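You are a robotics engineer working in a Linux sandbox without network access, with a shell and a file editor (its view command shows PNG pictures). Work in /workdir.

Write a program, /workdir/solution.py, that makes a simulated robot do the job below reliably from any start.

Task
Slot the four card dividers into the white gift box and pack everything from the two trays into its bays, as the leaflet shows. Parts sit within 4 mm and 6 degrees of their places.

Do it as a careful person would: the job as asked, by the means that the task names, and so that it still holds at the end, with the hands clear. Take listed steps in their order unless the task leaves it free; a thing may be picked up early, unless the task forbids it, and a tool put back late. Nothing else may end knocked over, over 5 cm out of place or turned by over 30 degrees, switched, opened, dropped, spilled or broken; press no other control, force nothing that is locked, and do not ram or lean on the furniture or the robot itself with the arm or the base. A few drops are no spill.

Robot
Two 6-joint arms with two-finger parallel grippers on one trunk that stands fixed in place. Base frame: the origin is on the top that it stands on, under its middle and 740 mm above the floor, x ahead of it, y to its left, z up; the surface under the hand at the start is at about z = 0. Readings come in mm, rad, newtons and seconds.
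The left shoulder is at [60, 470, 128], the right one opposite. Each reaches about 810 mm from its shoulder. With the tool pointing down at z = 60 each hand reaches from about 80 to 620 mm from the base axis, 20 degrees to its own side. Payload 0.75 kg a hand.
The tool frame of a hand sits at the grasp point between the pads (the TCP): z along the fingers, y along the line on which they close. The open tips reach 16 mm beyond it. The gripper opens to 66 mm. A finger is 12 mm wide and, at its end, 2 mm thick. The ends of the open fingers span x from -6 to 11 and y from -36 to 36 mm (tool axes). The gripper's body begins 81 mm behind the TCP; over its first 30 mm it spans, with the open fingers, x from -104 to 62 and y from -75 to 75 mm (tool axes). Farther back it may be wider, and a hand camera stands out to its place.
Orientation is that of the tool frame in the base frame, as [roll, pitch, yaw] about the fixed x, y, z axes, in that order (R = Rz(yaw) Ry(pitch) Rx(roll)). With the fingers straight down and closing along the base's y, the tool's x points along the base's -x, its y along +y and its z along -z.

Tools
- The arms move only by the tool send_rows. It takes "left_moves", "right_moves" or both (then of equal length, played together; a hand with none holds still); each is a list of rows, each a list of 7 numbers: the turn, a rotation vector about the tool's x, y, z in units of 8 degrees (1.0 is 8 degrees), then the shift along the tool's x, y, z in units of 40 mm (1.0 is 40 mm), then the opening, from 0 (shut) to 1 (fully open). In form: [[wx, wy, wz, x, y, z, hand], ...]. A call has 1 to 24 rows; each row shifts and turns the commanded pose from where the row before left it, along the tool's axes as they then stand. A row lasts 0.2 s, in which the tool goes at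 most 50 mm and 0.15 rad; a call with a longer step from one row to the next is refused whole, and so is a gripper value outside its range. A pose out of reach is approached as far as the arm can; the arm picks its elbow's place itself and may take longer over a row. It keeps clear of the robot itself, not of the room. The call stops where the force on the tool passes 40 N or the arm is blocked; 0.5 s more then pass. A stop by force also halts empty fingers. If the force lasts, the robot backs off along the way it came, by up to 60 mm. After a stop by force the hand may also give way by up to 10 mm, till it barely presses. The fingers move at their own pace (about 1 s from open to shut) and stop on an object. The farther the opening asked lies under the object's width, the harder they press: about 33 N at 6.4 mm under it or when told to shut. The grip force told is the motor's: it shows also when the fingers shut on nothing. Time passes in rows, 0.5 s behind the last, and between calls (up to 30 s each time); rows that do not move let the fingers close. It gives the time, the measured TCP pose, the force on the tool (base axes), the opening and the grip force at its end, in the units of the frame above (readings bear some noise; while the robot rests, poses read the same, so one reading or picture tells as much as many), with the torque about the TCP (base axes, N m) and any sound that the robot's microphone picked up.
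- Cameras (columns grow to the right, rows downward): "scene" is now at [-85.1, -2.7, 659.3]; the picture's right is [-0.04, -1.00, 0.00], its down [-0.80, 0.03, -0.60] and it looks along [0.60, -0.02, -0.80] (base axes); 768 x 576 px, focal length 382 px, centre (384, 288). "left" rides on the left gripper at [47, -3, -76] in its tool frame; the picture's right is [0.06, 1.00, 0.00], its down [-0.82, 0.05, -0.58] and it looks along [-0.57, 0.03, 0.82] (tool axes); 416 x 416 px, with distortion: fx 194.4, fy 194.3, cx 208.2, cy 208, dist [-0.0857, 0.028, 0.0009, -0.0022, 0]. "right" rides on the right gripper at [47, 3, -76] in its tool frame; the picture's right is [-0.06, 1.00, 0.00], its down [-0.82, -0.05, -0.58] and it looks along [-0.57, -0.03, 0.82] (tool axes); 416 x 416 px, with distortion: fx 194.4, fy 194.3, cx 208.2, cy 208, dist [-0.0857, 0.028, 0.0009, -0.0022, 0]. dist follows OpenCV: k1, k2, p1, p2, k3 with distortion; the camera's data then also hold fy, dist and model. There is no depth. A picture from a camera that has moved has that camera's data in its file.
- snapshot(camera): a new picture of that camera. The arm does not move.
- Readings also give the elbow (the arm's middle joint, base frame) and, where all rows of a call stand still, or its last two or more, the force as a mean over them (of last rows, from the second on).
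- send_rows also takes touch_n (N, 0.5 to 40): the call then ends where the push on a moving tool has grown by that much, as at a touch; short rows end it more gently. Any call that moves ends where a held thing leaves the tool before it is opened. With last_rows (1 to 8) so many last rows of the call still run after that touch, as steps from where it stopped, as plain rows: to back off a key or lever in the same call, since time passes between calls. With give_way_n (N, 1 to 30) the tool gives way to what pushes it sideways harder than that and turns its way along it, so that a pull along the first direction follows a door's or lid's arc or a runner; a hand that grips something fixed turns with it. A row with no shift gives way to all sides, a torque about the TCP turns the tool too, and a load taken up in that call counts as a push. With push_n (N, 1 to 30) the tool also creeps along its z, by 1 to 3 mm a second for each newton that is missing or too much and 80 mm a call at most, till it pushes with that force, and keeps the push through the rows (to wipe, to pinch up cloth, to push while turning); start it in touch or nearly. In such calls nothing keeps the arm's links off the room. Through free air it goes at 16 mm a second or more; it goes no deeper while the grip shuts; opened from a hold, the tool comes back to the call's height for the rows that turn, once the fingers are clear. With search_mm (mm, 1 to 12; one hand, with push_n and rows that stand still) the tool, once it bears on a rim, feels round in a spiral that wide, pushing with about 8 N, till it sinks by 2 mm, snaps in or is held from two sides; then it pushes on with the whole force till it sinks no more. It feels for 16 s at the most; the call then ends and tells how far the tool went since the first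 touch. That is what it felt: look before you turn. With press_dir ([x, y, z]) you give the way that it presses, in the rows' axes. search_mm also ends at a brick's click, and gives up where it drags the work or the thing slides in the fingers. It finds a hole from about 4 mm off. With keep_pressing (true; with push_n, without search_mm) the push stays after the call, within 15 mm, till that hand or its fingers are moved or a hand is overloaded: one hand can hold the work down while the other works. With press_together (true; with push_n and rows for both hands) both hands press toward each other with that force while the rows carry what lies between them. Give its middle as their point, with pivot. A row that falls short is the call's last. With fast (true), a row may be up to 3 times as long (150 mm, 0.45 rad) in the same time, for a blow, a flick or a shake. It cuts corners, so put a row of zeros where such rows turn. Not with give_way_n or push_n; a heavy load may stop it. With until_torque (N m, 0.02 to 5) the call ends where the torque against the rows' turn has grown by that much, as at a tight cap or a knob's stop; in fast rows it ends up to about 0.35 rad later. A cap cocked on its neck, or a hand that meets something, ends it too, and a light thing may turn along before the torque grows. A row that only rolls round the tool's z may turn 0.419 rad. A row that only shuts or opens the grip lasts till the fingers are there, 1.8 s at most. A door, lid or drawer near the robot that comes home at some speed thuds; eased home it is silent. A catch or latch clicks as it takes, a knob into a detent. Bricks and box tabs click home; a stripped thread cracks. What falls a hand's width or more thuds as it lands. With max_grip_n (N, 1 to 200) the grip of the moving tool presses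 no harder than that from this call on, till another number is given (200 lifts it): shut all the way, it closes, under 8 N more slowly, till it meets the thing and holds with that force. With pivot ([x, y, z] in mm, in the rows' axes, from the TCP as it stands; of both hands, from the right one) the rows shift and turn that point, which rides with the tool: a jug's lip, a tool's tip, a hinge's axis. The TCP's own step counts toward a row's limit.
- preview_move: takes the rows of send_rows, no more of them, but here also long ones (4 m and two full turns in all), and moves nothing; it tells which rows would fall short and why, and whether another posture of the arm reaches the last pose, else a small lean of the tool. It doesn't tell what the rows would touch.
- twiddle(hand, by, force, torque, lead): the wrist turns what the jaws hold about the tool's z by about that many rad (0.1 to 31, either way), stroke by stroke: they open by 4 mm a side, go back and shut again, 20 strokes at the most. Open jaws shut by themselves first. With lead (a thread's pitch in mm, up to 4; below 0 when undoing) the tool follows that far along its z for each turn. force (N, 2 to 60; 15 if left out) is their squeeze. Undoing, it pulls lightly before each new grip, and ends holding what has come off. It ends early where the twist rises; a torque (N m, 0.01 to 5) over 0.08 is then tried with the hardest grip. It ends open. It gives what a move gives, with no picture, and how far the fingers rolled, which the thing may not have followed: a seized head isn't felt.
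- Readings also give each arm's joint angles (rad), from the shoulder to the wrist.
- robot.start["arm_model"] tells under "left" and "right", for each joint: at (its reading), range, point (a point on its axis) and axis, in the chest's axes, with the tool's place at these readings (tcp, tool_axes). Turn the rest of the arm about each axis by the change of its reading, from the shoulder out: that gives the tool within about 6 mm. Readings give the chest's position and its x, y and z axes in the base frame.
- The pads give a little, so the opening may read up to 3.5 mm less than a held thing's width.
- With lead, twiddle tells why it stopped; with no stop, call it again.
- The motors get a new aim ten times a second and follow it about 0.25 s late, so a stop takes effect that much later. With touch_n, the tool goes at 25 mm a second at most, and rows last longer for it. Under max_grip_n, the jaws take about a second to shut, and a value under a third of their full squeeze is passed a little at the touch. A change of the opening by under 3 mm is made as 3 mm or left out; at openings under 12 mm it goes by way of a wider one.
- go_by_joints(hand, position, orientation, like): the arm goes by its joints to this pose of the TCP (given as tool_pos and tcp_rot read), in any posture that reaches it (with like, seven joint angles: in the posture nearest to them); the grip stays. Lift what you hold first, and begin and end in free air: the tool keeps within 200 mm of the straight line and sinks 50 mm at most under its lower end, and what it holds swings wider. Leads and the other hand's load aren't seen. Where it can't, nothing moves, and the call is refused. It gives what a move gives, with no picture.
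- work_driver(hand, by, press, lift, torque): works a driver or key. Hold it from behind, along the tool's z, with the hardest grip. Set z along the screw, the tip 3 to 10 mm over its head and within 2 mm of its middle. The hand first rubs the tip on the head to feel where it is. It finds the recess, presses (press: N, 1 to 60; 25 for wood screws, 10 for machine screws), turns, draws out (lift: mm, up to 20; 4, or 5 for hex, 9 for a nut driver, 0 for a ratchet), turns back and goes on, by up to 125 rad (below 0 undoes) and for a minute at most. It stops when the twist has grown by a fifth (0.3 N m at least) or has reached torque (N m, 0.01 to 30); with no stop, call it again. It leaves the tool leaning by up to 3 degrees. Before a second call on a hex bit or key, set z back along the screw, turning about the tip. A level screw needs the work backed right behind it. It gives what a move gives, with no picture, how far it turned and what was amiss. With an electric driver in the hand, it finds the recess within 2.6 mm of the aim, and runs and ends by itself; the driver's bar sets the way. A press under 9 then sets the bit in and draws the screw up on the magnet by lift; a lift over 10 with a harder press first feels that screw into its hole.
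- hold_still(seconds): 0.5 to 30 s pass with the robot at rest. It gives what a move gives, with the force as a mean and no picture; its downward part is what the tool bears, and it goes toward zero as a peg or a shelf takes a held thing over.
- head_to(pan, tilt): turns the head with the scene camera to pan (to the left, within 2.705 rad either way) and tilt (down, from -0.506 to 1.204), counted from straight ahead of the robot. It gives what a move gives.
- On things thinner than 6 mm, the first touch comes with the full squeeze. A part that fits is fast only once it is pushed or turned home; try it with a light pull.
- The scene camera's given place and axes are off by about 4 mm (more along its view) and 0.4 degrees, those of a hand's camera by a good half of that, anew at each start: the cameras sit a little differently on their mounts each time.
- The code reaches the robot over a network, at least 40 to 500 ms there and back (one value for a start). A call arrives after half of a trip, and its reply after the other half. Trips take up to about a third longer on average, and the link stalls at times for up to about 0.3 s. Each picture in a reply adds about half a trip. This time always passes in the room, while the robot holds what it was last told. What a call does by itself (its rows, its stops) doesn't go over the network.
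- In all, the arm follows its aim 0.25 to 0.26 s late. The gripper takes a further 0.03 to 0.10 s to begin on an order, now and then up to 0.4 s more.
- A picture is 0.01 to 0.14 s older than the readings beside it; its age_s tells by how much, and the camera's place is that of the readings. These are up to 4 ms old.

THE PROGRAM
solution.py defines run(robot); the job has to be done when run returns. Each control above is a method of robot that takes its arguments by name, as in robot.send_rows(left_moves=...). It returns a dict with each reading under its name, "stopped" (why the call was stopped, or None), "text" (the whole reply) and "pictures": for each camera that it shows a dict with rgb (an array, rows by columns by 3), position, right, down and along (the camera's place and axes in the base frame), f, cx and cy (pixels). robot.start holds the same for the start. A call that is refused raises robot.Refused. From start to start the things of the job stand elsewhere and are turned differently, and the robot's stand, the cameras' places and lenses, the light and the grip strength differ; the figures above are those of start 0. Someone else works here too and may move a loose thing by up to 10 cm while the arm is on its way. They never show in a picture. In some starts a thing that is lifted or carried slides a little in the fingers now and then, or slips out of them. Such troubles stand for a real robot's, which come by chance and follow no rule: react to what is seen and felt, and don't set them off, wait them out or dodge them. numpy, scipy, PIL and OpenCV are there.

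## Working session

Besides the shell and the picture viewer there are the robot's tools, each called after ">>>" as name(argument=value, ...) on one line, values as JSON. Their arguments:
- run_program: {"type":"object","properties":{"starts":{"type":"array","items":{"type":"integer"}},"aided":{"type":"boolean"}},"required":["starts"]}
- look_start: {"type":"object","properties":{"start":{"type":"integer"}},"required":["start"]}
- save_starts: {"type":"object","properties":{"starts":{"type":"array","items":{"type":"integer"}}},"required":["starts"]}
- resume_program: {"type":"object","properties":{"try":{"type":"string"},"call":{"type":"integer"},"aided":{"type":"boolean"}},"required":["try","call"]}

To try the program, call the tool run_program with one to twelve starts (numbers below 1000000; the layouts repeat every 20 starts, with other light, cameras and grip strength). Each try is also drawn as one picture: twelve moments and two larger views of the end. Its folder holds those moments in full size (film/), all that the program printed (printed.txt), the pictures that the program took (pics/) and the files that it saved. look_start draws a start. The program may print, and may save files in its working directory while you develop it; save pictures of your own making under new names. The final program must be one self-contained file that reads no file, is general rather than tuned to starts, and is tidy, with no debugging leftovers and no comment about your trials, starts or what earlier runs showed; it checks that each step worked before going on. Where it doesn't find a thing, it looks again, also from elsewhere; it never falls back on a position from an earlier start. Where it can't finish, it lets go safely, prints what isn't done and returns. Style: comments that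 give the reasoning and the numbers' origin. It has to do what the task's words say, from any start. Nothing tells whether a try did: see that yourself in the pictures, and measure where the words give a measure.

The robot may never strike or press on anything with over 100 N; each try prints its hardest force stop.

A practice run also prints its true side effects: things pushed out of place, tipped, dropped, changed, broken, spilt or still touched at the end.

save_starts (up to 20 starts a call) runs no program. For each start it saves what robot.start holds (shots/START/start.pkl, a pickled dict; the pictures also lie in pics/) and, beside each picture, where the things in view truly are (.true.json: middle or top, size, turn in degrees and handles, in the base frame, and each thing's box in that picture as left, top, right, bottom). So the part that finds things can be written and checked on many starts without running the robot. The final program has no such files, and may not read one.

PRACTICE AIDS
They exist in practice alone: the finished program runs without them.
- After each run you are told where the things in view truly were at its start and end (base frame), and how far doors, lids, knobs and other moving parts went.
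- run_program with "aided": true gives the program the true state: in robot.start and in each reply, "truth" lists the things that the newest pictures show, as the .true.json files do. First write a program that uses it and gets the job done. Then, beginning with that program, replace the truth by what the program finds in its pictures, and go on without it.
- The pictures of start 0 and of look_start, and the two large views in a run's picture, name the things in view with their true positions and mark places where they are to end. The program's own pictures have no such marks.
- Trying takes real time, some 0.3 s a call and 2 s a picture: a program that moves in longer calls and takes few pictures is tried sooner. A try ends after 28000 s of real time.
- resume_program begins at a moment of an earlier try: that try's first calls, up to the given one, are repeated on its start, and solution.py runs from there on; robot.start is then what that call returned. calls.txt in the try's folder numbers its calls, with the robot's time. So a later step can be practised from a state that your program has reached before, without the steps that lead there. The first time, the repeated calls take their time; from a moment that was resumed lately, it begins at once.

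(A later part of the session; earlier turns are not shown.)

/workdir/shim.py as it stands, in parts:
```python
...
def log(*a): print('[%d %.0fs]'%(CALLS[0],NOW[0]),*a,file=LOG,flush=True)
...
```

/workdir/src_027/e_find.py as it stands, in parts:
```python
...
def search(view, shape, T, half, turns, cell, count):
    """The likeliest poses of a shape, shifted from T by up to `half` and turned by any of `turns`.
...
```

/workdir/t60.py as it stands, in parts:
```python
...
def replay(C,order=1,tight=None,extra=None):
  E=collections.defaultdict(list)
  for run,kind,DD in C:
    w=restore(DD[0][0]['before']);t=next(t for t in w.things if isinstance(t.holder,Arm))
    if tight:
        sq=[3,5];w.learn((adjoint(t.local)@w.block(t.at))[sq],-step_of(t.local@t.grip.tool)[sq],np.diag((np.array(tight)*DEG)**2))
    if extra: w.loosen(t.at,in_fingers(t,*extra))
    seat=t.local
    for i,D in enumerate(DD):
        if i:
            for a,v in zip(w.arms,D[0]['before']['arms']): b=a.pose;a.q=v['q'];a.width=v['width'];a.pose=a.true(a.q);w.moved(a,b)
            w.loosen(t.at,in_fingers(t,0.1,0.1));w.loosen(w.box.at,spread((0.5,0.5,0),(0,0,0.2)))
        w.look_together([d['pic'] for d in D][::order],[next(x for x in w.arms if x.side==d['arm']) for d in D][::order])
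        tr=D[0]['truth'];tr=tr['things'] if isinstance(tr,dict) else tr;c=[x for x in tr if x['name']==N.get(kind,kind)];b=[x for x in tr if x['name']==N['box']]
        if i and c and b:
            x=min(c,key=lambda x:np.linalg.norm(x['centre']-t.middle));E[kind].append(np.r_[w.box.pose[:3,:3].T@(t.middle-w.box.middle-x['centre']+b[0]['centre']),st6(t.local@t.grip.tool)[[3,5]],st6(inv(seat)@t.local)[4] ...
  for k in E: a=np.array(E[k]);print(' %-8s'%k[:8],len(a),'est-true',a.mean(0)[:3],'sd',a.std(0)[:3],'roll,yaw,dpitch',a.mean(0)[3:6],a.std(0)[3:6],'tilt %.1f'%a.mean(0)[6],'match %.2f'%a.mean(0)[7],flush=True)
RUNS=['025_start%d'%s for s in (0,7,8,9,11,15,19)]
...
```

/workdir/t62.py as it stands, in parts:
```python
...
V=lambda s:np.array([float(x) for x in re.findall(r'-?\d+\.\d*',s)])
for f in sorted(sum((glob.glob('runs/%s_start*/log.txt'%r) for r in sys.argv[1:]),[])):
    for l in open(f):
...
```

```bash
cd /workdir && cat > t65.py <<'E'
"""t65.py kind runs... : true pose before opening and after the fingers are out"""
import re,glob,numpy as np,sys
np.set_printoptions(precision=1,suppress=True)
V=lambda s:np.array([float(x) for x in re.findall(r'-?\d+\.?\d*',s)])
kind=sys.argv[1]
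for f in sorted(sum((glob.glob('runs/%s_start*/log.txt'%r) for r in sys.argv[2:]),[])):
    for l in open(f):
        b=l.split('] ',1)[1]
        if b.startswith('== take'): cur=b[8:];side=re.search('left|right',b).group();n=0
        if b.startswith('release'): rel=V(b)
        if b.startswith(' follow') and 'TRUE' in b: last=V(b[b.index('TRUE'):])
        if b.startswith('inspect'): n+=1
        if b.startswith(' opened'): pre=last
        if b.startswith('PLACED '+kind) and rel[9]>1:
            print(f[5:16],side[0],'n',n,'rel z %.0f r%.0f p%.0f'%tuple(rel[[2,3,4]]),'at',rel[7:9],'pre',pre[:2],'(est-true',pre[5:7]-pre[:2],') post',last[[0,1,3]],'est-true',last[5:7]-last[:2])
E
python3 t65.py tube 021 025 027; python3 t62.py 021 025 026 | grep tube
```

```text
021_start3/ r n 4 rel z 29 r8 p-0 at [ 32.5 104.9] pre [ 30.4 102.9] (est-true [0.7 0.4] ) post [ 29.3 102.9   0. ] est-true [1.1 0.5]
021_start3/ r n 4 rel z 18 r0 p0 at [32.5 57.8] pre [31.2 58.8] (est-true [ 0.7 -1. ] ) post [31.3 58.8  0. ] est-true [ 0.2 -0.2]
021_start4/ l n 4 rel z 24 r8 p-0 at [ 32.5 104.9] pre [ 30.7 102.5] (est-true [1.2 0.3] ) post [ 29.6 104.4   1. ] est-true [1.4 0.2]
021_start4/ r n 4 rel z 20 r0 p0 at [32.5 57.8] pre [31.1 58.3] (est-true [ 1.  -0.2] ) post [30.9 59.3  0. ] est-true [ 0.6 -0.8]
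021_start5/ l n 4 rel z 23 r8 p-0 at [ 32.5 104.9] pre [ 29.4 102.6] (est-true [1.9 0.1] ) post [ 29.4 104.6   1. ] est-true [ 1.2 -0.3]
021_start5/ r n 4 rel z 19 r0 p0 at [32.5 57.8] pre [30.1 58.4] (est-true [1.6 0.3] ) post [30.1 57.5  0. ] est-true [0.9 0.3]
021_start6/ l n 4 rel z 22 r8 p-0 at [ 32.5 104.9] pre [ 31.5 103.2] (est-true [ 0.6 -0.1] ) post [ 29.5 106.   -4. ] est-true [1.7 1.2]
021_start6/ r n 4 rel z 17 r0 p0 at [32.5 57.8] pre [30.7 56.7] (est-true [1.1 0.9] ) post [29.6 56.7 -1. ] est-true [1.4 0.3]
025_start0/ l n 4 rel z 22 r8 p-5 at [ 34.2 106.4] pre [ 30.4 103.7] (est-true [1.  0.2] ) post [ 31.  105.6   0. ] est-true [-0.1  0.2]
025_start0/ r n 4 rel z 20 r0 p0 at [34.2 57.8] pre [32.2 59. ] (est-true [ 1.5 -0.9] ) post [32.3 58.9  0. ] est-true [ 0.1 -1.9]
025_start11 r n 4 rel z 30 r12 p-5 at [ 34.2 106.4] pre [ 29.2 103.8] (est-true [ 2.2 -0.3] ) post [ 30.1 105.9   1. ] est-true [ 0.6 -0.7]
025_start11 r n 4 rel z 16 r0 p0 at [34.2 57.8] pre [31.8 58.8] (est-true [ 2.  -0.6] ) post [30.8 58.8  0. ] est-true [ 0.5 -0.8]
025_start12 l n 4 rel z 27 r8 p-5 at [ 34.2 106.4] pre [ 29.9 105.4] (est-true [ 1.8 -0.4] ) post [ 30.1 105.3   1. ] est-true [1.  0.1]
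025_start12 r n 4 rel z 16 r0 p0 at [34.2 57.8] pre [32.8 58.2] (est-true [1. 0.] ) post [31.8 58.2  1. ] est-true [0.5 0.2]
025_start15 r n 4 rel z 26 r12 p-5 at [ 34.2 106.4] pre [ 30.  103.1] (est-true [ 2.5 -0.3] ) post [ 30.  104.2   1. ] est-true [1.2 0.8]
025_start15 r n 4 rel z 14 r0 p0 at [34.2 57.8] pre [31.9 58. ] (est-true [ 1.9 -0.4] ) post [30.9 58.1  1. ] est-true [0.7 0.3]
025_start19 l n 4 rel z 24 r8 p-5 at [ 34.2 106.4] pre [ 30.5 104. ] (est-true [ 1.3 -0.1] ) post [ 31.3 106.    1. ] est-true [-0.4 -0.9]
025_start19 l n 5 rel z 18 r0 p0 at [34.2 57.8] pre [32.6 58.8] (est-true [ 1.6 -0.4] ) post [32.7 58.7  1. ] est-true [-0.3 -0.1]
025_start7/ l n 4 rel z 24 r8 p-5 at [ 34.2 106.4] pre [ 31.1 104.1] (est-true [0.3 0.4] ) post [ 32.4 106.    0. ] est-true [-1.  1.]
025_start7/ r n 4 rel z 17 r0 p0 at [34.2 57.8] pre [32.8 57.6] (est-true [0.9 0.2] ) post [31.9 57.7  0. ] est-true [0.2 0.4]
025_start8/ l n 4 rel z 22 r8 p-5 at [ 34.2 106.4] pre [ 30. 104.] (est-true [1.7 0.9] ) post [ 29.9 104.    2. ] est-true [0.6 0.3]
025_start8/ r n 4 rel z 16 r0 p0 at [34.2 57.8] pre [31.8 58.1] (est-true [ 1.9 -1. ] ) post [30.8 58.1  0. ] est-true [ 0.7 -0.4]
025_start9/ l n 4 rel z 25 r8 p-5 at [ 34.2 106.4] pre [ 30.1 103. ] (est-true [0.7 0.9] ) post [ 30.2 103.9   0. ] est-true [-0.6  1. ]
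025_start9/ r n 4 rel z 18 r0 p0 at [34.2 57.8] pre [33.1 58.9] (est-true [ 0.7 -0.2] ) post [32.1 56.9  0. ] est-true [-0.1 -0.3]
027_start20 l n 3 rel z 44 r0 p0 at [ 34.8 106.4] pre [ 32.4 105.4] (est-true [1.  0.5] ) post [ 30.6 106.8   0. ] est-true [ 1.1 -0.2]
027_start21 l n 3 rel z 43 r0 p0 at [ 34.8 106.4] pre [ 33.8 106.5] (est-true [0.2 0.1] ) post [ 33.8 105.4   0. ] est-true [-1.4  0.1]
027_start21 r n 5 rel z 14 r-0 p10 at [34.8 57.8] pre [36.5 57.3] (est-true [ 0.2 -0.1] ) post [31.5 56.3  2. ] est-true [0.6 0.9]
027_start22 l n 5 rel z 37 r-0 p15 at [ 34.8 106.4] pre [ 39.8 106.7] (est-true [ 0.2 -0.1] ) post [ 33.8 101.7   4. ] est-true [0.1 1.5]
027_start22 r n 5 rel z 14 r-0 p15 at [34.8 57.8] pre [39.1 56.9] (est-true [0.5 0.1] ) post [34.2 58.   0. ] est-true [-0.2 -4.5]
027_start23 r n 5 rel z 42 r0 p0 at [ 34.8 106.4] pre [ 33.2 106.8] (est-true [ 1.  -0.3] ) post [ 30.6 101.5   3. ] est-true [1.6 4.9]
027_start23 r n 4 rel z 12 r0 p10 at [34.8 57.8] pre [36.7 57.9] (est-true [0.4 0.1] ) post [34.6 61.7 -2. ] est-true [-0.1 -1. ]
027_start24 l n 3 rel z 42 r0 p0 at [ 34.8 106.4] pre [ 33.5 106.1] (est-true [ 0.3 -0.1] ) post [ 31.6 105.9   0. ] est-true [ 0.3 -0.1]
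027_start24 r n 5 rel z 15 r0 p10 at [34.8 57.8] pre [36.8 57. ] (est-true [-0.3 -0.1] ) post [33.7 57.7  2. ] est-true [-0.4 -0.5]
027_start25 l n 3 rel z 40 r0 p0 at [ 34.8 106.4] pre [ 33.8 106.4] (est-true [ 0.3 -0.1] ) post [ 31.8 106.5   0. ] est-true [ 0.3 -0.3]
027_start26 l n 3 rel z 40 r0 p0 at [ 34.8 106.4] pre [ 32.2 106.3] (est-true [ 1.2 -0.1] ) post [ 31.2 106.2   0. ] est-true [ 0.5 -0.6]
027_start26 r n 4 rel z 18 r0 p5 at [34.8 57.8] pre [33.8 57.1] (est-true [0.9 0. ] ) post [32.8 58.1  2. ] est-true [0.1 0. ]
027_start27 l n 3 rel z 40 r0 p0 at [ 34.8 106.4] pre [ 33.8 105.7] (est-true [0.2 0.2] ) post [ 32.8 105.9   0. ] est-true [-0.8  0. ]
027_start27 r n 4 rel z 14 r-0 p10 at [34.8 57.8] pre [36.9 57.1] (est-true [-0.2 -0.1] ) post [32.1 58.7 -3. ] est-true [-0.2  0.4]
027_start28 l n 3 rel z 42 r0 p0 at [ 34.8 106.4] pre [ 32.5 106.1] (est-true [ 1.4 -0.1] ) post [ 31.8 105.1   0. ] est-true [ 0.5 -0.2]
027_start28 r n 5 rel z 12 r-0 p10 at [34.8 57.8] pre [35.7 58.2] (est-true [ 1.2 -0.3] ) post [31.7 56.2  3. ] est-true [0.7 0.4]
027_start29 l n 3 rel z 41 r0 p0 at [ 34.8 106.4] pre [ 33.9 106.4] (est-true [0.8 0.2] ) post [ 33.1 106.4   0. ] est-true [-0.9 -0.5]
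027_start29 r n 4 rel z 14 r-0 p10 at [34.8 57.8] pre [35.9 56.4] (est-true [0.9 0.7] ) post [32.9 56.5  3. ] est-true [0.3 1.1]
021_start3/ tube     want 3.6 went 3.8 est 3.3 true 3.0 n 4 [-3.8 -1.5  0.9] -> [-1.2  0.6  0.7]
021_start3/ tube     want 2.5 went 4.9 est 4.3 true 3.8 n 4 [-2.6  0.8  0.1] -> [ 0.6 -2.4  0. ]
021_start4/ tube     want 3.1 went 4.0 est 3.1 true 3.1 n 4 [-3.2 -0.3  1.5] -> [-0.1 -0.6  0.8]
021_start4/ tube     want 2.8 went 4.2 est 2.7 true 3.3 n 3 [-2.6  0.7 -0.6] -> [-0.2 -0.6  0.3]
021_start5/ tube     want 3.0 went 3.2 est 2.5 true -0.2 n 3 [-3.4 -0.6  1.1] -> [-0.8 -0.9  0.8]
021_start5/ tube     want 2.3 went 2.1 est 1.6 true 0.0 n 2 [-3.1  0.  -0.5] -> [-1.5  0.1  0.1]
021_start6/ tube     want 4.5 went 5.9 est 1.0 true 0.3 n 2 [-2.8  2.3 -2.2] -> [-1.8  1.8 -3.6]
021_start6/ tube     want 4.3 went 4.1 est -0.8 true -0.6 n 1 [-1.8  1.8 -3.6] -> [-1.  3. -3.]
021_start6/ tube     want 4.9 went 7.1 est 2.4 true 2.2 n 2 [-1.  3. -3.] -> [-0.7  0.6  0.8]
021_start6/ tube     want 3.4 went 4.4 est 2.9 true 3.4 n 2 [-3.  -0.8 -1.6] -> [-0.7  1.6 -1.3]
025_start0/ tube     want 1.9 went 1.8 est 2.2 true 2.0 n 3 [-2.5  0.9  0.6] -> [-0.8 -1.2  0.3]
025_start11 tube     want 2.6 went 3.1 est 2.7 true 2.1 n 2 [-2.7  0.4  1.3] -> [-0.1 -0.2  1.6]
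025_start11 tube     want 2.3 went 2.1 est 2.2 true 1.9 n 5 [-2.1  0.2  0.2] -> [0.2 0.7 0.5]
025_start12 tube     want 2.4 went 3.9 est 2.1 true 2.2 n 5 [-2.4  0.5  1.4] -> [-0.6 -0.7  0.4]
025_start15 tube     want 2.3 went 2.2 est 2.3 true 0.9 n 4 [-2.2  0.1  0.6] -> [ 0.2 -0.7 -0.7]
025_start19 tube     want 2.7 went 2.6 est 2.0 true 1.3 n 4 [-2.5  0.2  1.1] -> [-0.6 -0.3 -0. ]
025_start7/ tube     want 3.3 went 4.7 est 1.2 true 0.5 n 3 [-2.   2.1  0.3] -> [-1.5  0.6 -0.1]
025_start8/ tube     want 3.6 went 4.1 est 2.2 true 2.4 n 3 [-2.8 -0.5  2.1] -> [-0.2 -0.5  1.9]
025_start8/ tube     want 2.1 went 1.9 est 1.3 true 2.0 n 3 [-1.9 -0.1  0.1] -> [-0.6  0.2  0.5]
025_start9/ tube     want 3.5 went 3.6 est 2.6 true 1.8 n 2 [-3.8  0.   1.3] -> [-1.1 -2.5  0.9]
025_start9/ tube     want 2.9 went 2.6 est 2.5 true 2.7 n 2 [-1.1 -2.5  0.9] -> [-1.1  0.3  0.5]
```

```bash
cd /workdir && for k in charger cable tea battery; do echo == $k; python3 t65.py $k 025 027 | cut -c1-170 | sed -E 's/ +/ /g; s/_start//; s/est-true//g'; done
```

```text
== charger
0250/ l n 4 rel z 25 r8 p-0 at [-60.8 104.9] pre [-61.7 104. ] ( [0.8 0. ] ) post [-61.5 104.1 1. ]  [-0.6 0.8]
0250/ l n 4 rel z 20 r0 p0 at [-60.8 57.8] pre [-61. 58.8] ( [ 0.5 -0.1] ) post [-61. 58.8 0. ]  [-0.8 0.9]
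02511 l n 4 rel z 25 r8 p0 at [-60.8 104.9] pre [-61.1 102.6] ( [0.9 0.1] ) post [-60.7 104.4 1. ]  [-0.2 0.7]
02511 l n 4 rel z 21 r0 p0 at [-60.8 57.8] pre [-60.8 57.2] ( [0.7 0.7] ) post [-60.8 57.2 0. ]  [-0.3 0.5]
02512 l n 4 rel z 25 r8 p0 at [-60.8 104.9] pre [-62.9 101.5] ( [1.8 1.3] ) post [-62.4 103.4 2. ]  [0. 1.5]
02512 l n 4 rel z 19 r0 p0 at [-60.8 57.8] pre [-61.9 57.3] ( [0.6 0.9] ) post [-62.9 57.1 0. ]  [0.3 1.9]
02515 l n 4 rel z 26 r8 p0 at [-60.8 104.9] pre [-63.5 102.6] ( [1.8 0.7] ) post [-63.5 103.6 0. ]  [0.7 0.8]
02515 l n 4 rel z 20 r0 p0 at [-60.8 57.8] pre [-63.5 58.7] ( [2. 0.1] ) post [-63.5 58.6 0. ]  [0.8 1.1]
02519 l n 4 rel z 25 r8 p0 at [-60.8 104.9] pre [-61. 102.9] ( [0.8 0.2] ) post [-59.6 103.9 0. ]  [-1.4 0.2]
02519 l n 5 rel z 20 r0 p0 at [-60.8 57.8] pre [-61.3 57.2] ( [0. 0.6] ) post [-60.5 58.2 0. ]  [-1.2 -0.6]
0257/ l n 4 rel z 24 r8 p-0 at [-60.8 104.9] pre [-61.8 102.7] ( [0.2 0.4] ) post [-62. 104.4 -1. ]  [-1.2 -0.3]
0257/ l n 5 rel z 20 r0 p0 at [-60.8 57.8] pre [-60.1 58.7] ( [-0.4 -0.8] ) post [-60.1 58.6 0. ]  [-0.9 -0.6]
0258/ l n 4 rel z 25 r8 p0 at [-60.8 104.9] pre [-61. 104.] ( [ 0.5 -0.3] ) post [-62. 105. 1.]  [-0.1 0.2]
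0258/ l n 5 rel z 19 r0 p0 at [-60.8 57.8] pre [-61. 57.] ( [0.1 0.5] ) post [-62. 57.9 0. ]  [0.2 1.7]
0259/ l n 4 rel z 26 r8 p0 at [-60.8 104.9] pre [-60.1 103. ] ( [0.1 0.6] ) post [-60.6 103.6 0. ]  [-0.6 0.8]
0259/ l n 5 rel z 21 r0 p0 at [-60.8 57.8] pre [-61.4 56.6] ( [0.3 0.8] ) post [-61.4 56.5 0. ]  [-0.4 1.7]
02721 l n 4 rel z 24 r12 p-0 at [-59.5 104.9] pre [-59.3 105.3] ( [ 0.4 -0.2] ) post [-57.6 107.1 -3. ]  [-2.4 -0.7]
02721 l n 5 rel z 19 r4 p0 at [-59.5 57.8] pre [-58.9 57.1] ( [-1. -0.2] ) post [-58. 57.9 0. ]  [-1.2 0.3]
02722 l n 4 rel z 27 r12 p-0 at [-59.5 104.9] pre [-59.8 105.2] ( [0.2 0.2] ) post [-60. 107. 0.]  [-0.8 0.3]
02722 l n 5 rel z 20 r0 p0 at [-59.5 57.8] pre [-58. 58.1] ( [-1.1 -0.3] ) post [-57.9 57.9 0. ]  [-0.8 0.6]
02723 l n 4 rel z 26 r12 p0 at [-59.5 104.9] pre [-59.9 105.9] ( [-0.7 -0.4] ) post [-57.4 106.9 0. ]  [-1.2 0.1]
02723 l n 4 rel z 20 r0 p0 at [-59.5 57.8] pre [-59.6 57.6] ( [-0.5 -0.5] ) post [-59.5 57.6 0. ]  [-0.5 -1. ]
02724 l n 4 rel z 27 r12 p0 at [-59.5 104.9] pre [-56.7 105.8] ( [-2. -0.4] ) post [-57.3 107.5 3. ]  [-1.4 0.1]
02724 l n 4 rel z 20 r0 p0 at [-59.5 57.8] pre [-61.1 58.1] ( [ 0.7 -0.2] ) post [-60.1 57. 0. ]  [-1.1 0. ]
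02726 l n 4 rel z 26 r12 p0 at [-59.5 104.9] pre [-58.6 105.7] ( [-0.8 -0.7] ) post [-56.6 107.7 0. ]  [-1.2 -0.5]
02726 l n 4 rel z 20 r0 p0 at [-59.5 57.8] pre [-59.2 57.9] ( [-0.1 0. ] ) post [-59.1 57.8 0. ]  [-0.6 -0.4]
02727 l n 4 rel z 27 r12 p-0 at [-59.5 104.9] pre [-58.3 105.4] ( [-1.1 0.1] ) post [-59.3 108.3 0. ]  [0.2 0.3]
02727 l n 4 rel z 20 r0 p0 at [-59.5 57.8] pre [-59.2 58.5] ( [-0.2 -0.3] ) post [-59.2 58.5 0. ]  [-0.4 0.1]
02728 l n 4 rel z 26 r12 p-0 at [-59.5 104.9] pre [-60.5 103.7] ( [1.1 1. ] ) post [-60.7 107.6 1. ]  [-0.1 0.2]
02728 l n 4 rel z 21 r0 p0 at [-59.5 57.8] pre [-59.4 56.6] ( [0.4 0.5] ) post [-60.4 57.5 0. ]  [ 0.7 -0.4]
02729 l n 4 rel z 26 r12 p-0 at [-59.5 104.9] pre [-59. 106.1] ( [-1. -0.9] ) post [-59.2 108. 1. ]  [-0.2 -0.2]
02729 l n 4 rel z 19 r0 p0 at [-59.5 57.8] pre [-60. 58.1] ( [0.4 0.2] ) post [-60. 58. 0.]  [-0.1 0.2]
== cable
0250/ r n 4 rel z 5 r16 p-0 at [-60.8 10. ] pre [-59.2 5.8] ( [-1.6 0.6] ) post [-60. 7. 0.]  [-0.3 0.4]
02511 r n 4 rel z 5 r16 p0 at [-60.8 10. ] pre [-59.6 7.3] ( [-1. 0.5] ) post [-59.5 6.1 -1. ]  [-0.3 0.6]
02512 r n 4 rel z 5 r16 p0 at [-60.8 10. ] pre [-61. 7.1] ( [-0.5 0.2] ) post [-61. 6.9 -1. ]  [-0.4 0.1]
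02515 r n 4 rel z 5 r16 p0 at [-60.8 10. ] pre [-59.8 6.8] ( [-0.8 0.6] ) post [-59.8 7.6 0. ]  [-0.5 0. ]
02519 r n 4 rel z 5 r16 p-0 at [-60.8 10. ] pre [-60.4 5.9] ( [-0.5 0.9] ) post [-59.8 8.8 0. ]  [-0.9 0.1]
0257/ r n 4 rel z 5 r16 p-0 at [-60.8 10. ] pre [-59.5 7.6] ( [-0.6 -0.3] ) post [-59.3 9.5 -1. ]  [-0.8 -1.2]
0258/ r n 4 rel z 5 r16 p0 at [-60.8 10. ] pre [-60. 8.2] ( [-1.1 -0.6] ) post [-60. 6.9 0. ]  [-0.3 0.1]
0259/ r n 4 rel z 5 r16 p0 at [-60.8 10. ] pre [-61. 6.6] ( [0. 0.4] ) post [-61.1 7.4 0. ]  [0.4 0.6]
02721 r n 5 rel z 24 r20 p0 at [-60.8 10. ] pre [-59.3 11.7] ( [-1.5 -0.6] ) post [-60.3 11.8 0. ]  [-0.4 -0.8]
02722 r n 4 rel z 23 r20 p0 at [-60.8 10. ] pre [-60.1 9.7] ( [-0.5 0.1] ) post [-60. 10.7 0. ]  [-0.3 -0.1]
02723 r n 4 rel z 7 r20 p0 at [-60.8 10. ] pre [-60.1 11.3] ( [-0.2 -0.8] ) post [-60.2 12.3 0. ]  [ 0.2 -0.6]
02724 r n 4 rel z 24 r20 p-0 at [-60.8 10. ] pre [-60.2 10.7] ( [-0.5 -0.5] ) post [-60.3 11.8 0. ]  [ 0.1 -0.3]
02726 r n 4 rel z 7 r20 p0 at [-60.8 10. ] pre [-60. 9.9] ( [-1. 0.] ) post [-61. 10.9 1. ]  [0. 0.2]
02727 r n 4 rel z 22 r20 p-0 at [-60.8 10. ] pre [-60.3 10.2] ( [-0.8 -0.2] ) post [-60.9 13.3 1. ]  [ 0.2 -0.1]
02728 r n 4 rel z 7 r20 p-0 at [-60.8 10. ] pre [-60. 10.7] ( [-0.6 -0.2] ) post [-60. 13.6 0. ]  [-0.5 -0.7]
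02729 r n 4 rel z 26 r20 p-0 at [-60.8 10. ] pre [-60.8 11. ] ( [ 0. -0.6] ) post [-60.8 12.1 0. ]  [ 0.1 -0.4]
== tea
0250/ r n 4 rel z 9 r-4 p0 at [-60.8 -32.5] pre [-62.6 -30.6] ( [ 1.1 -0.8] ) post [-61.8 -31.8 0. ]  [ 3.3 -0.5]
02511 r n 4 rel z 8 r-4 p-0 at [-60.8 -32.5] pre [-59.9 -30.5] ( [-0.3 0. ] ) post [-59.8 -31.5 0. ]  [-0.6 0.1]
02512 r n 5 rel z 5 r-8 p5 at [-60.8 -32.5] pre [-58.9 -31.6] ( [0. 0.4] ) post [-59.9 -31.6 1. ]  [-0.4 0.5]
02515 r n 4 rel z 13 r-4 p-0 at [-60.8 -32.5] pre [-59.7 -32.8] ( [-0.7 0.4] ) post [-60.7 -33.7 1. ]  [0.2 0.4]
02519 r n 5 rel z 5 r-8 p5 at [-60.8 -32.5] pre [-59.3 -30.7] ( [-0.1 0.1] ) post [-60.3 -30.7 0. ]  [-0.1 0. ]
0257/ r n 4 rel z 11 r-4 p5 at [-60.8 -32.5] pre [-59.7 -30.8] ( [ 0.1 -0.7] ) post [-60.8 -31.6 -1. ]  [ 0. -0.3]
0258/ r n 4 rel z 12 r-4 p-0 at [-60.8 -32.5] pre [-60.7 -30.6] ( [ 0.2 -0.5] ) post [-60.7 -31.5 0. ]  [ 0. -0.4]
0259/ r n 5 rel z 5 r-8 p5 at [-60.8 -32.5] pre [-59.6 -29.8] ( [ 0.4 -0.5] ) post [-60.6 -30.7 0. ]  [ 0.1 -0.4]
02721 r n 4 rel z 12 r-8 p-0 at [-60.8 -32.5] pre [-59.3 -31.3] ( [-0.7 -0.7] ) post [-60.3 -33.2 1. ]  [-0.2 -0.4]
02722 r n 5 rel z 4 r-12 p-0 at [-60.8 -32.5] pre [-60.8 -33.3] ( [ 0.1 -0.3] ) post [-60.8 -33.3 0. ]  [-0.2 0. ]
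02723 r n 4 rel z 10 r-8 p5 at [-60.8 -32.5] pre [-58.7 -30.9] ( [ 0.3 -1.1] ) post [-59.6 -31.9 0. ]  [-0.3 -1.4]
02724 r n 4 rel z 12 r-8 p0 at [-60.8 -32.5] pre [-60.4 -32.5] ( [ 0.4 -0.6] ) post [-60.1 -35.4 0. ]  [-0.5 -0.1]
02726 r n 4 rel z 12 r-8 p5 at [-60.8 -32.5] pre [-59.8 -32.3] ( [ 0.4 -0.2] ) post [-60.8 -33.3 0. ]  [0.3 0. ]
02727 r n 4 rel z 11 r-8 p5 at [-60.8 -32.5] pre [-59.6 -32.1] ( [ 0.3 -0.3] ) post [-60.8 -33.9 0. ]  [0.7 0.5]
02728 r n 4 rel z 12 r-8 p5 at [-60.8 -32.5] pre [-58.6 -33.8] ( [-0.7 0.6] ) post [-59.5 -34.7 0. ]  [-0.8 0.7]
02729 r n 4 rel z 12 r-8 p0 at [-60.8 -32.5] pre [-61.4 -33.2] ( [0.7 0. ] ) post [-61.5 -35.1 0. ]  [0.8 0.1]
== battery
0250/ r n 4 rel z 9 r0 p0 at [ 33.2 -108.2] pre [ 31.6 -106.9] ( [ 0.7 -1.1] ) post [ 31.8 -106. 0. ]  [ 0.3 -0.2]
0250/ r n 4 rel z 17 r0 p0 at [ 33.2 -76.2] pre [ 31.8 -74.2] ( [ 1.1 -1.6] ) post [ 31.8 -74.3 0. ]  [ 0.7 -0.1]
02511 r n 4 rel z 8 r0 p0 at [ 33.2 -108.2] pre [ 33.7 -106.9] ( [-0.1 -1.4] ) post [ 33.5 -104.9 1. ]  [-0.5 -1.2]
02511 r n 4 rel z 15 r0 p0 at [ 33.2 -76.2] pre [ 32.5 -75.9] ( [ 0.2 -0.8] ) post [ 32.4 -74.9 0. ]  [ 0. -1.1]
02515 r n 4 rel z 9 r0 p0 at [ 33.2 -108.2] pre [ 34.5 -106.9] ( [-1.3 -1.2] ) post [ 33.6 -105.8 0. ]  [-1.1 -0.3]
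02515 r n 4 rel z 14 r0 p0 at [ 33.2 -76.2] pre [ 33.5 -74.7] ( [-0.6 -1. ] ) post [ 33.5 -74.7 0. ]  [-1.4 -0.5]
02519 r n 5 rel z 10 r0 p0 at [ 33.2 -108.2] pre [ 32.3 -106.5] ( [ 1. -1.7] ) post [ 32.2 -105.5 0. ]  [ 0.5 -0.8]
02519 r n 4 rel z 14 r0 p0 at [ 33.2 -75.7] pre [ 32. -75.2] ( [ 0.6 -1.1] ) post [ 30.9 -75.4 0. ]  [1. 0.1]
0257/ r n 4 rel z 10 r0 p0 at [ 33.2 -108.2] pre [ 32.7 -106.2] ( [ 0.5 -1.5] ) post [ 31.8 -105.1 0. ]  [ 1. -0.3]
0257/ r n 4 rel z 16 r0 p0 at [ 33.2 -75.7] pre [ 31.3 -73.7] ( [ 1.3 -1.6] ) post [ 31.4 -73.7 0. ]  [ 0.1 -1. ]
0258/ r n 4 rel z 10 r0 p0 at [ 33.2 -108.2] pre [ 33.1 -105.7] ( [-0.3 -2.2] ) post [ 32. -104.7 0. ]  [-0.2 0.2]
0258/ r n 4 rel z 15 r0 p0 at [ 33.2 -74.7] pre [ 32.7 -74.7] ( [-0.1 -0.4] ) post [ 31.7 -74.7 0. ]  [ 0.1 -0.2]
0259/ r n 5 rel z 9 r0 p0 at [ 33.2 -108.2] pre [ 32.4 -106.6] ( [ 0.3 -1.4] ) post [ 32.4 -104.6 0. ]  [ 0. -0.7]
0259/ r n 4 rel z 15 r0 p0 at [ 33.2 -75.2] pre [ 32.1 -74.6] ( [ 0.6 -0.6] ) post [ 32.1 -74.6 0. ]  [-0.2 -0.5]
02721 r n 4 rel z 9 r0 p0 at [ 33.2 -109.5] pre [ 31.2 -109.4] ( [ 1.6 -0.1] ) post [ 32.3 -109.4 0. ]  [ 0.2 -0.1]
02721 r n 5 rel z 16 r0 p0 at [ 33.2 -77.5] pre [ 31.9 -77.3] ( [1.6 0. ] ) post [ 32.8 -77.3 0. ]  [0.7 0.3]
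02722 r n 4 rel z 10 r0 p0 at [ 33.2 -109.5] pre [ 32.5 -108.9] ( [ 0.5 -0.6] ) post [ 32.5 -108.9 0. ]  [ 0.4 -0.2]
02722 r n 5 rel z 12 r0 p0 at [ 33.2 -77.5] pre [ 31.4 -76.9] ( [ 1. -0.6] ) post [ 31.4 -77.9 0. ]  [0.2 0.2]
02723 r n 5 rel z 9 r0 p0 at [ 33.2 -109.5] pre [ 33.9 -108.6] ( [ 0.2 -0.3] ) post [ 33.8 -107.6 0. ]  [ 0.2 -0.5]
02723 r n 4 rel z 14 r0 p0 at [ 33.2 -77.5] pre [ 33.3 -77.6] ( [0.1 0.3] ) post [ 33.3 -77.6 0. ]  [0.2 0.5]
02724 r n 4 rel z 10 r0 p0 at [ 33.2 -109.5] pre [ 32.5 -108.6] ( [ 0.9 -0.3] ) post [ 32.5 -108.6 0. ]  [ 0.7 -0.2]
02724 r n 4 rel z 13 r0 p0 at [ 33.2 -77.5] pre [ 32.9 -77.4] ( [ 0.5 -0.8] ) post [ 33. -78.4 0. ]  [ 0.6 -0.4]
02726 r n 4 rel z 11 r0 p0 at [ 33.2 -109.5] pre [ 33.2 -109. ] ( [ 0. -1.1] ) post [ 33.2 -109.9 0. ]  [0.2 0.3]
02726 r n 4 rel z 13 r0 p0 at [ 33.2 -77.5] pre [ 33.4 -77.9] ( [-0.1 0.3] ) post [ 33.4 -77.8 0. ]  [ 0.5 -2.3]
02727 r n 4 rel z 10 r0 p0 at [ 33.2 -109.5] pre [ 33.1 -108.9] ( [ 0.1 -0.1] ) post [ 33.2 -107.9 0. ]  [-0.1 -0.7]
02727 r n 4 rel z 14 r0 p0 at [ 33.2 -77.5] pre [ 32.5 -76.7] ( [ 0.8 -0.5] ) post [ 33.6 -76.7 0. ]  [ 0. -2.2]
02728 r n 4 rel z 10 r0 p0 at [ 33.2 -109.5] pre [ 34. -107.7] ( [-0.3 -1.1] ) post [ 34. -107.7 0. ]  [-0.4 -0.8]
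02728 r n 4 rel z 15 r0 p0 at [ 33.2 -77.5] pre [ 33.9 -77.6] ( [-0.1 -0.7] ) post [ 34.9 -77.6 0. ]  [-1.1 -0.4]
02729 r n 4 rel z 11 r0 p0 at [ 33.2 -109.5] pre [ 33.1 -108.6] ( [ 0.1 -1.1] ) post [ 33.1 -108.6 0. ]  [ 0.1 -0.4]
02729 r n 4 rel z 14 r0 p0 at [ 33.2 -77.5] pre [ 33.8 -77.5] ( [ 0.1 -0.3] ) post [ 34.8 -77.6 0. ]  [-0.8 0.2]
```

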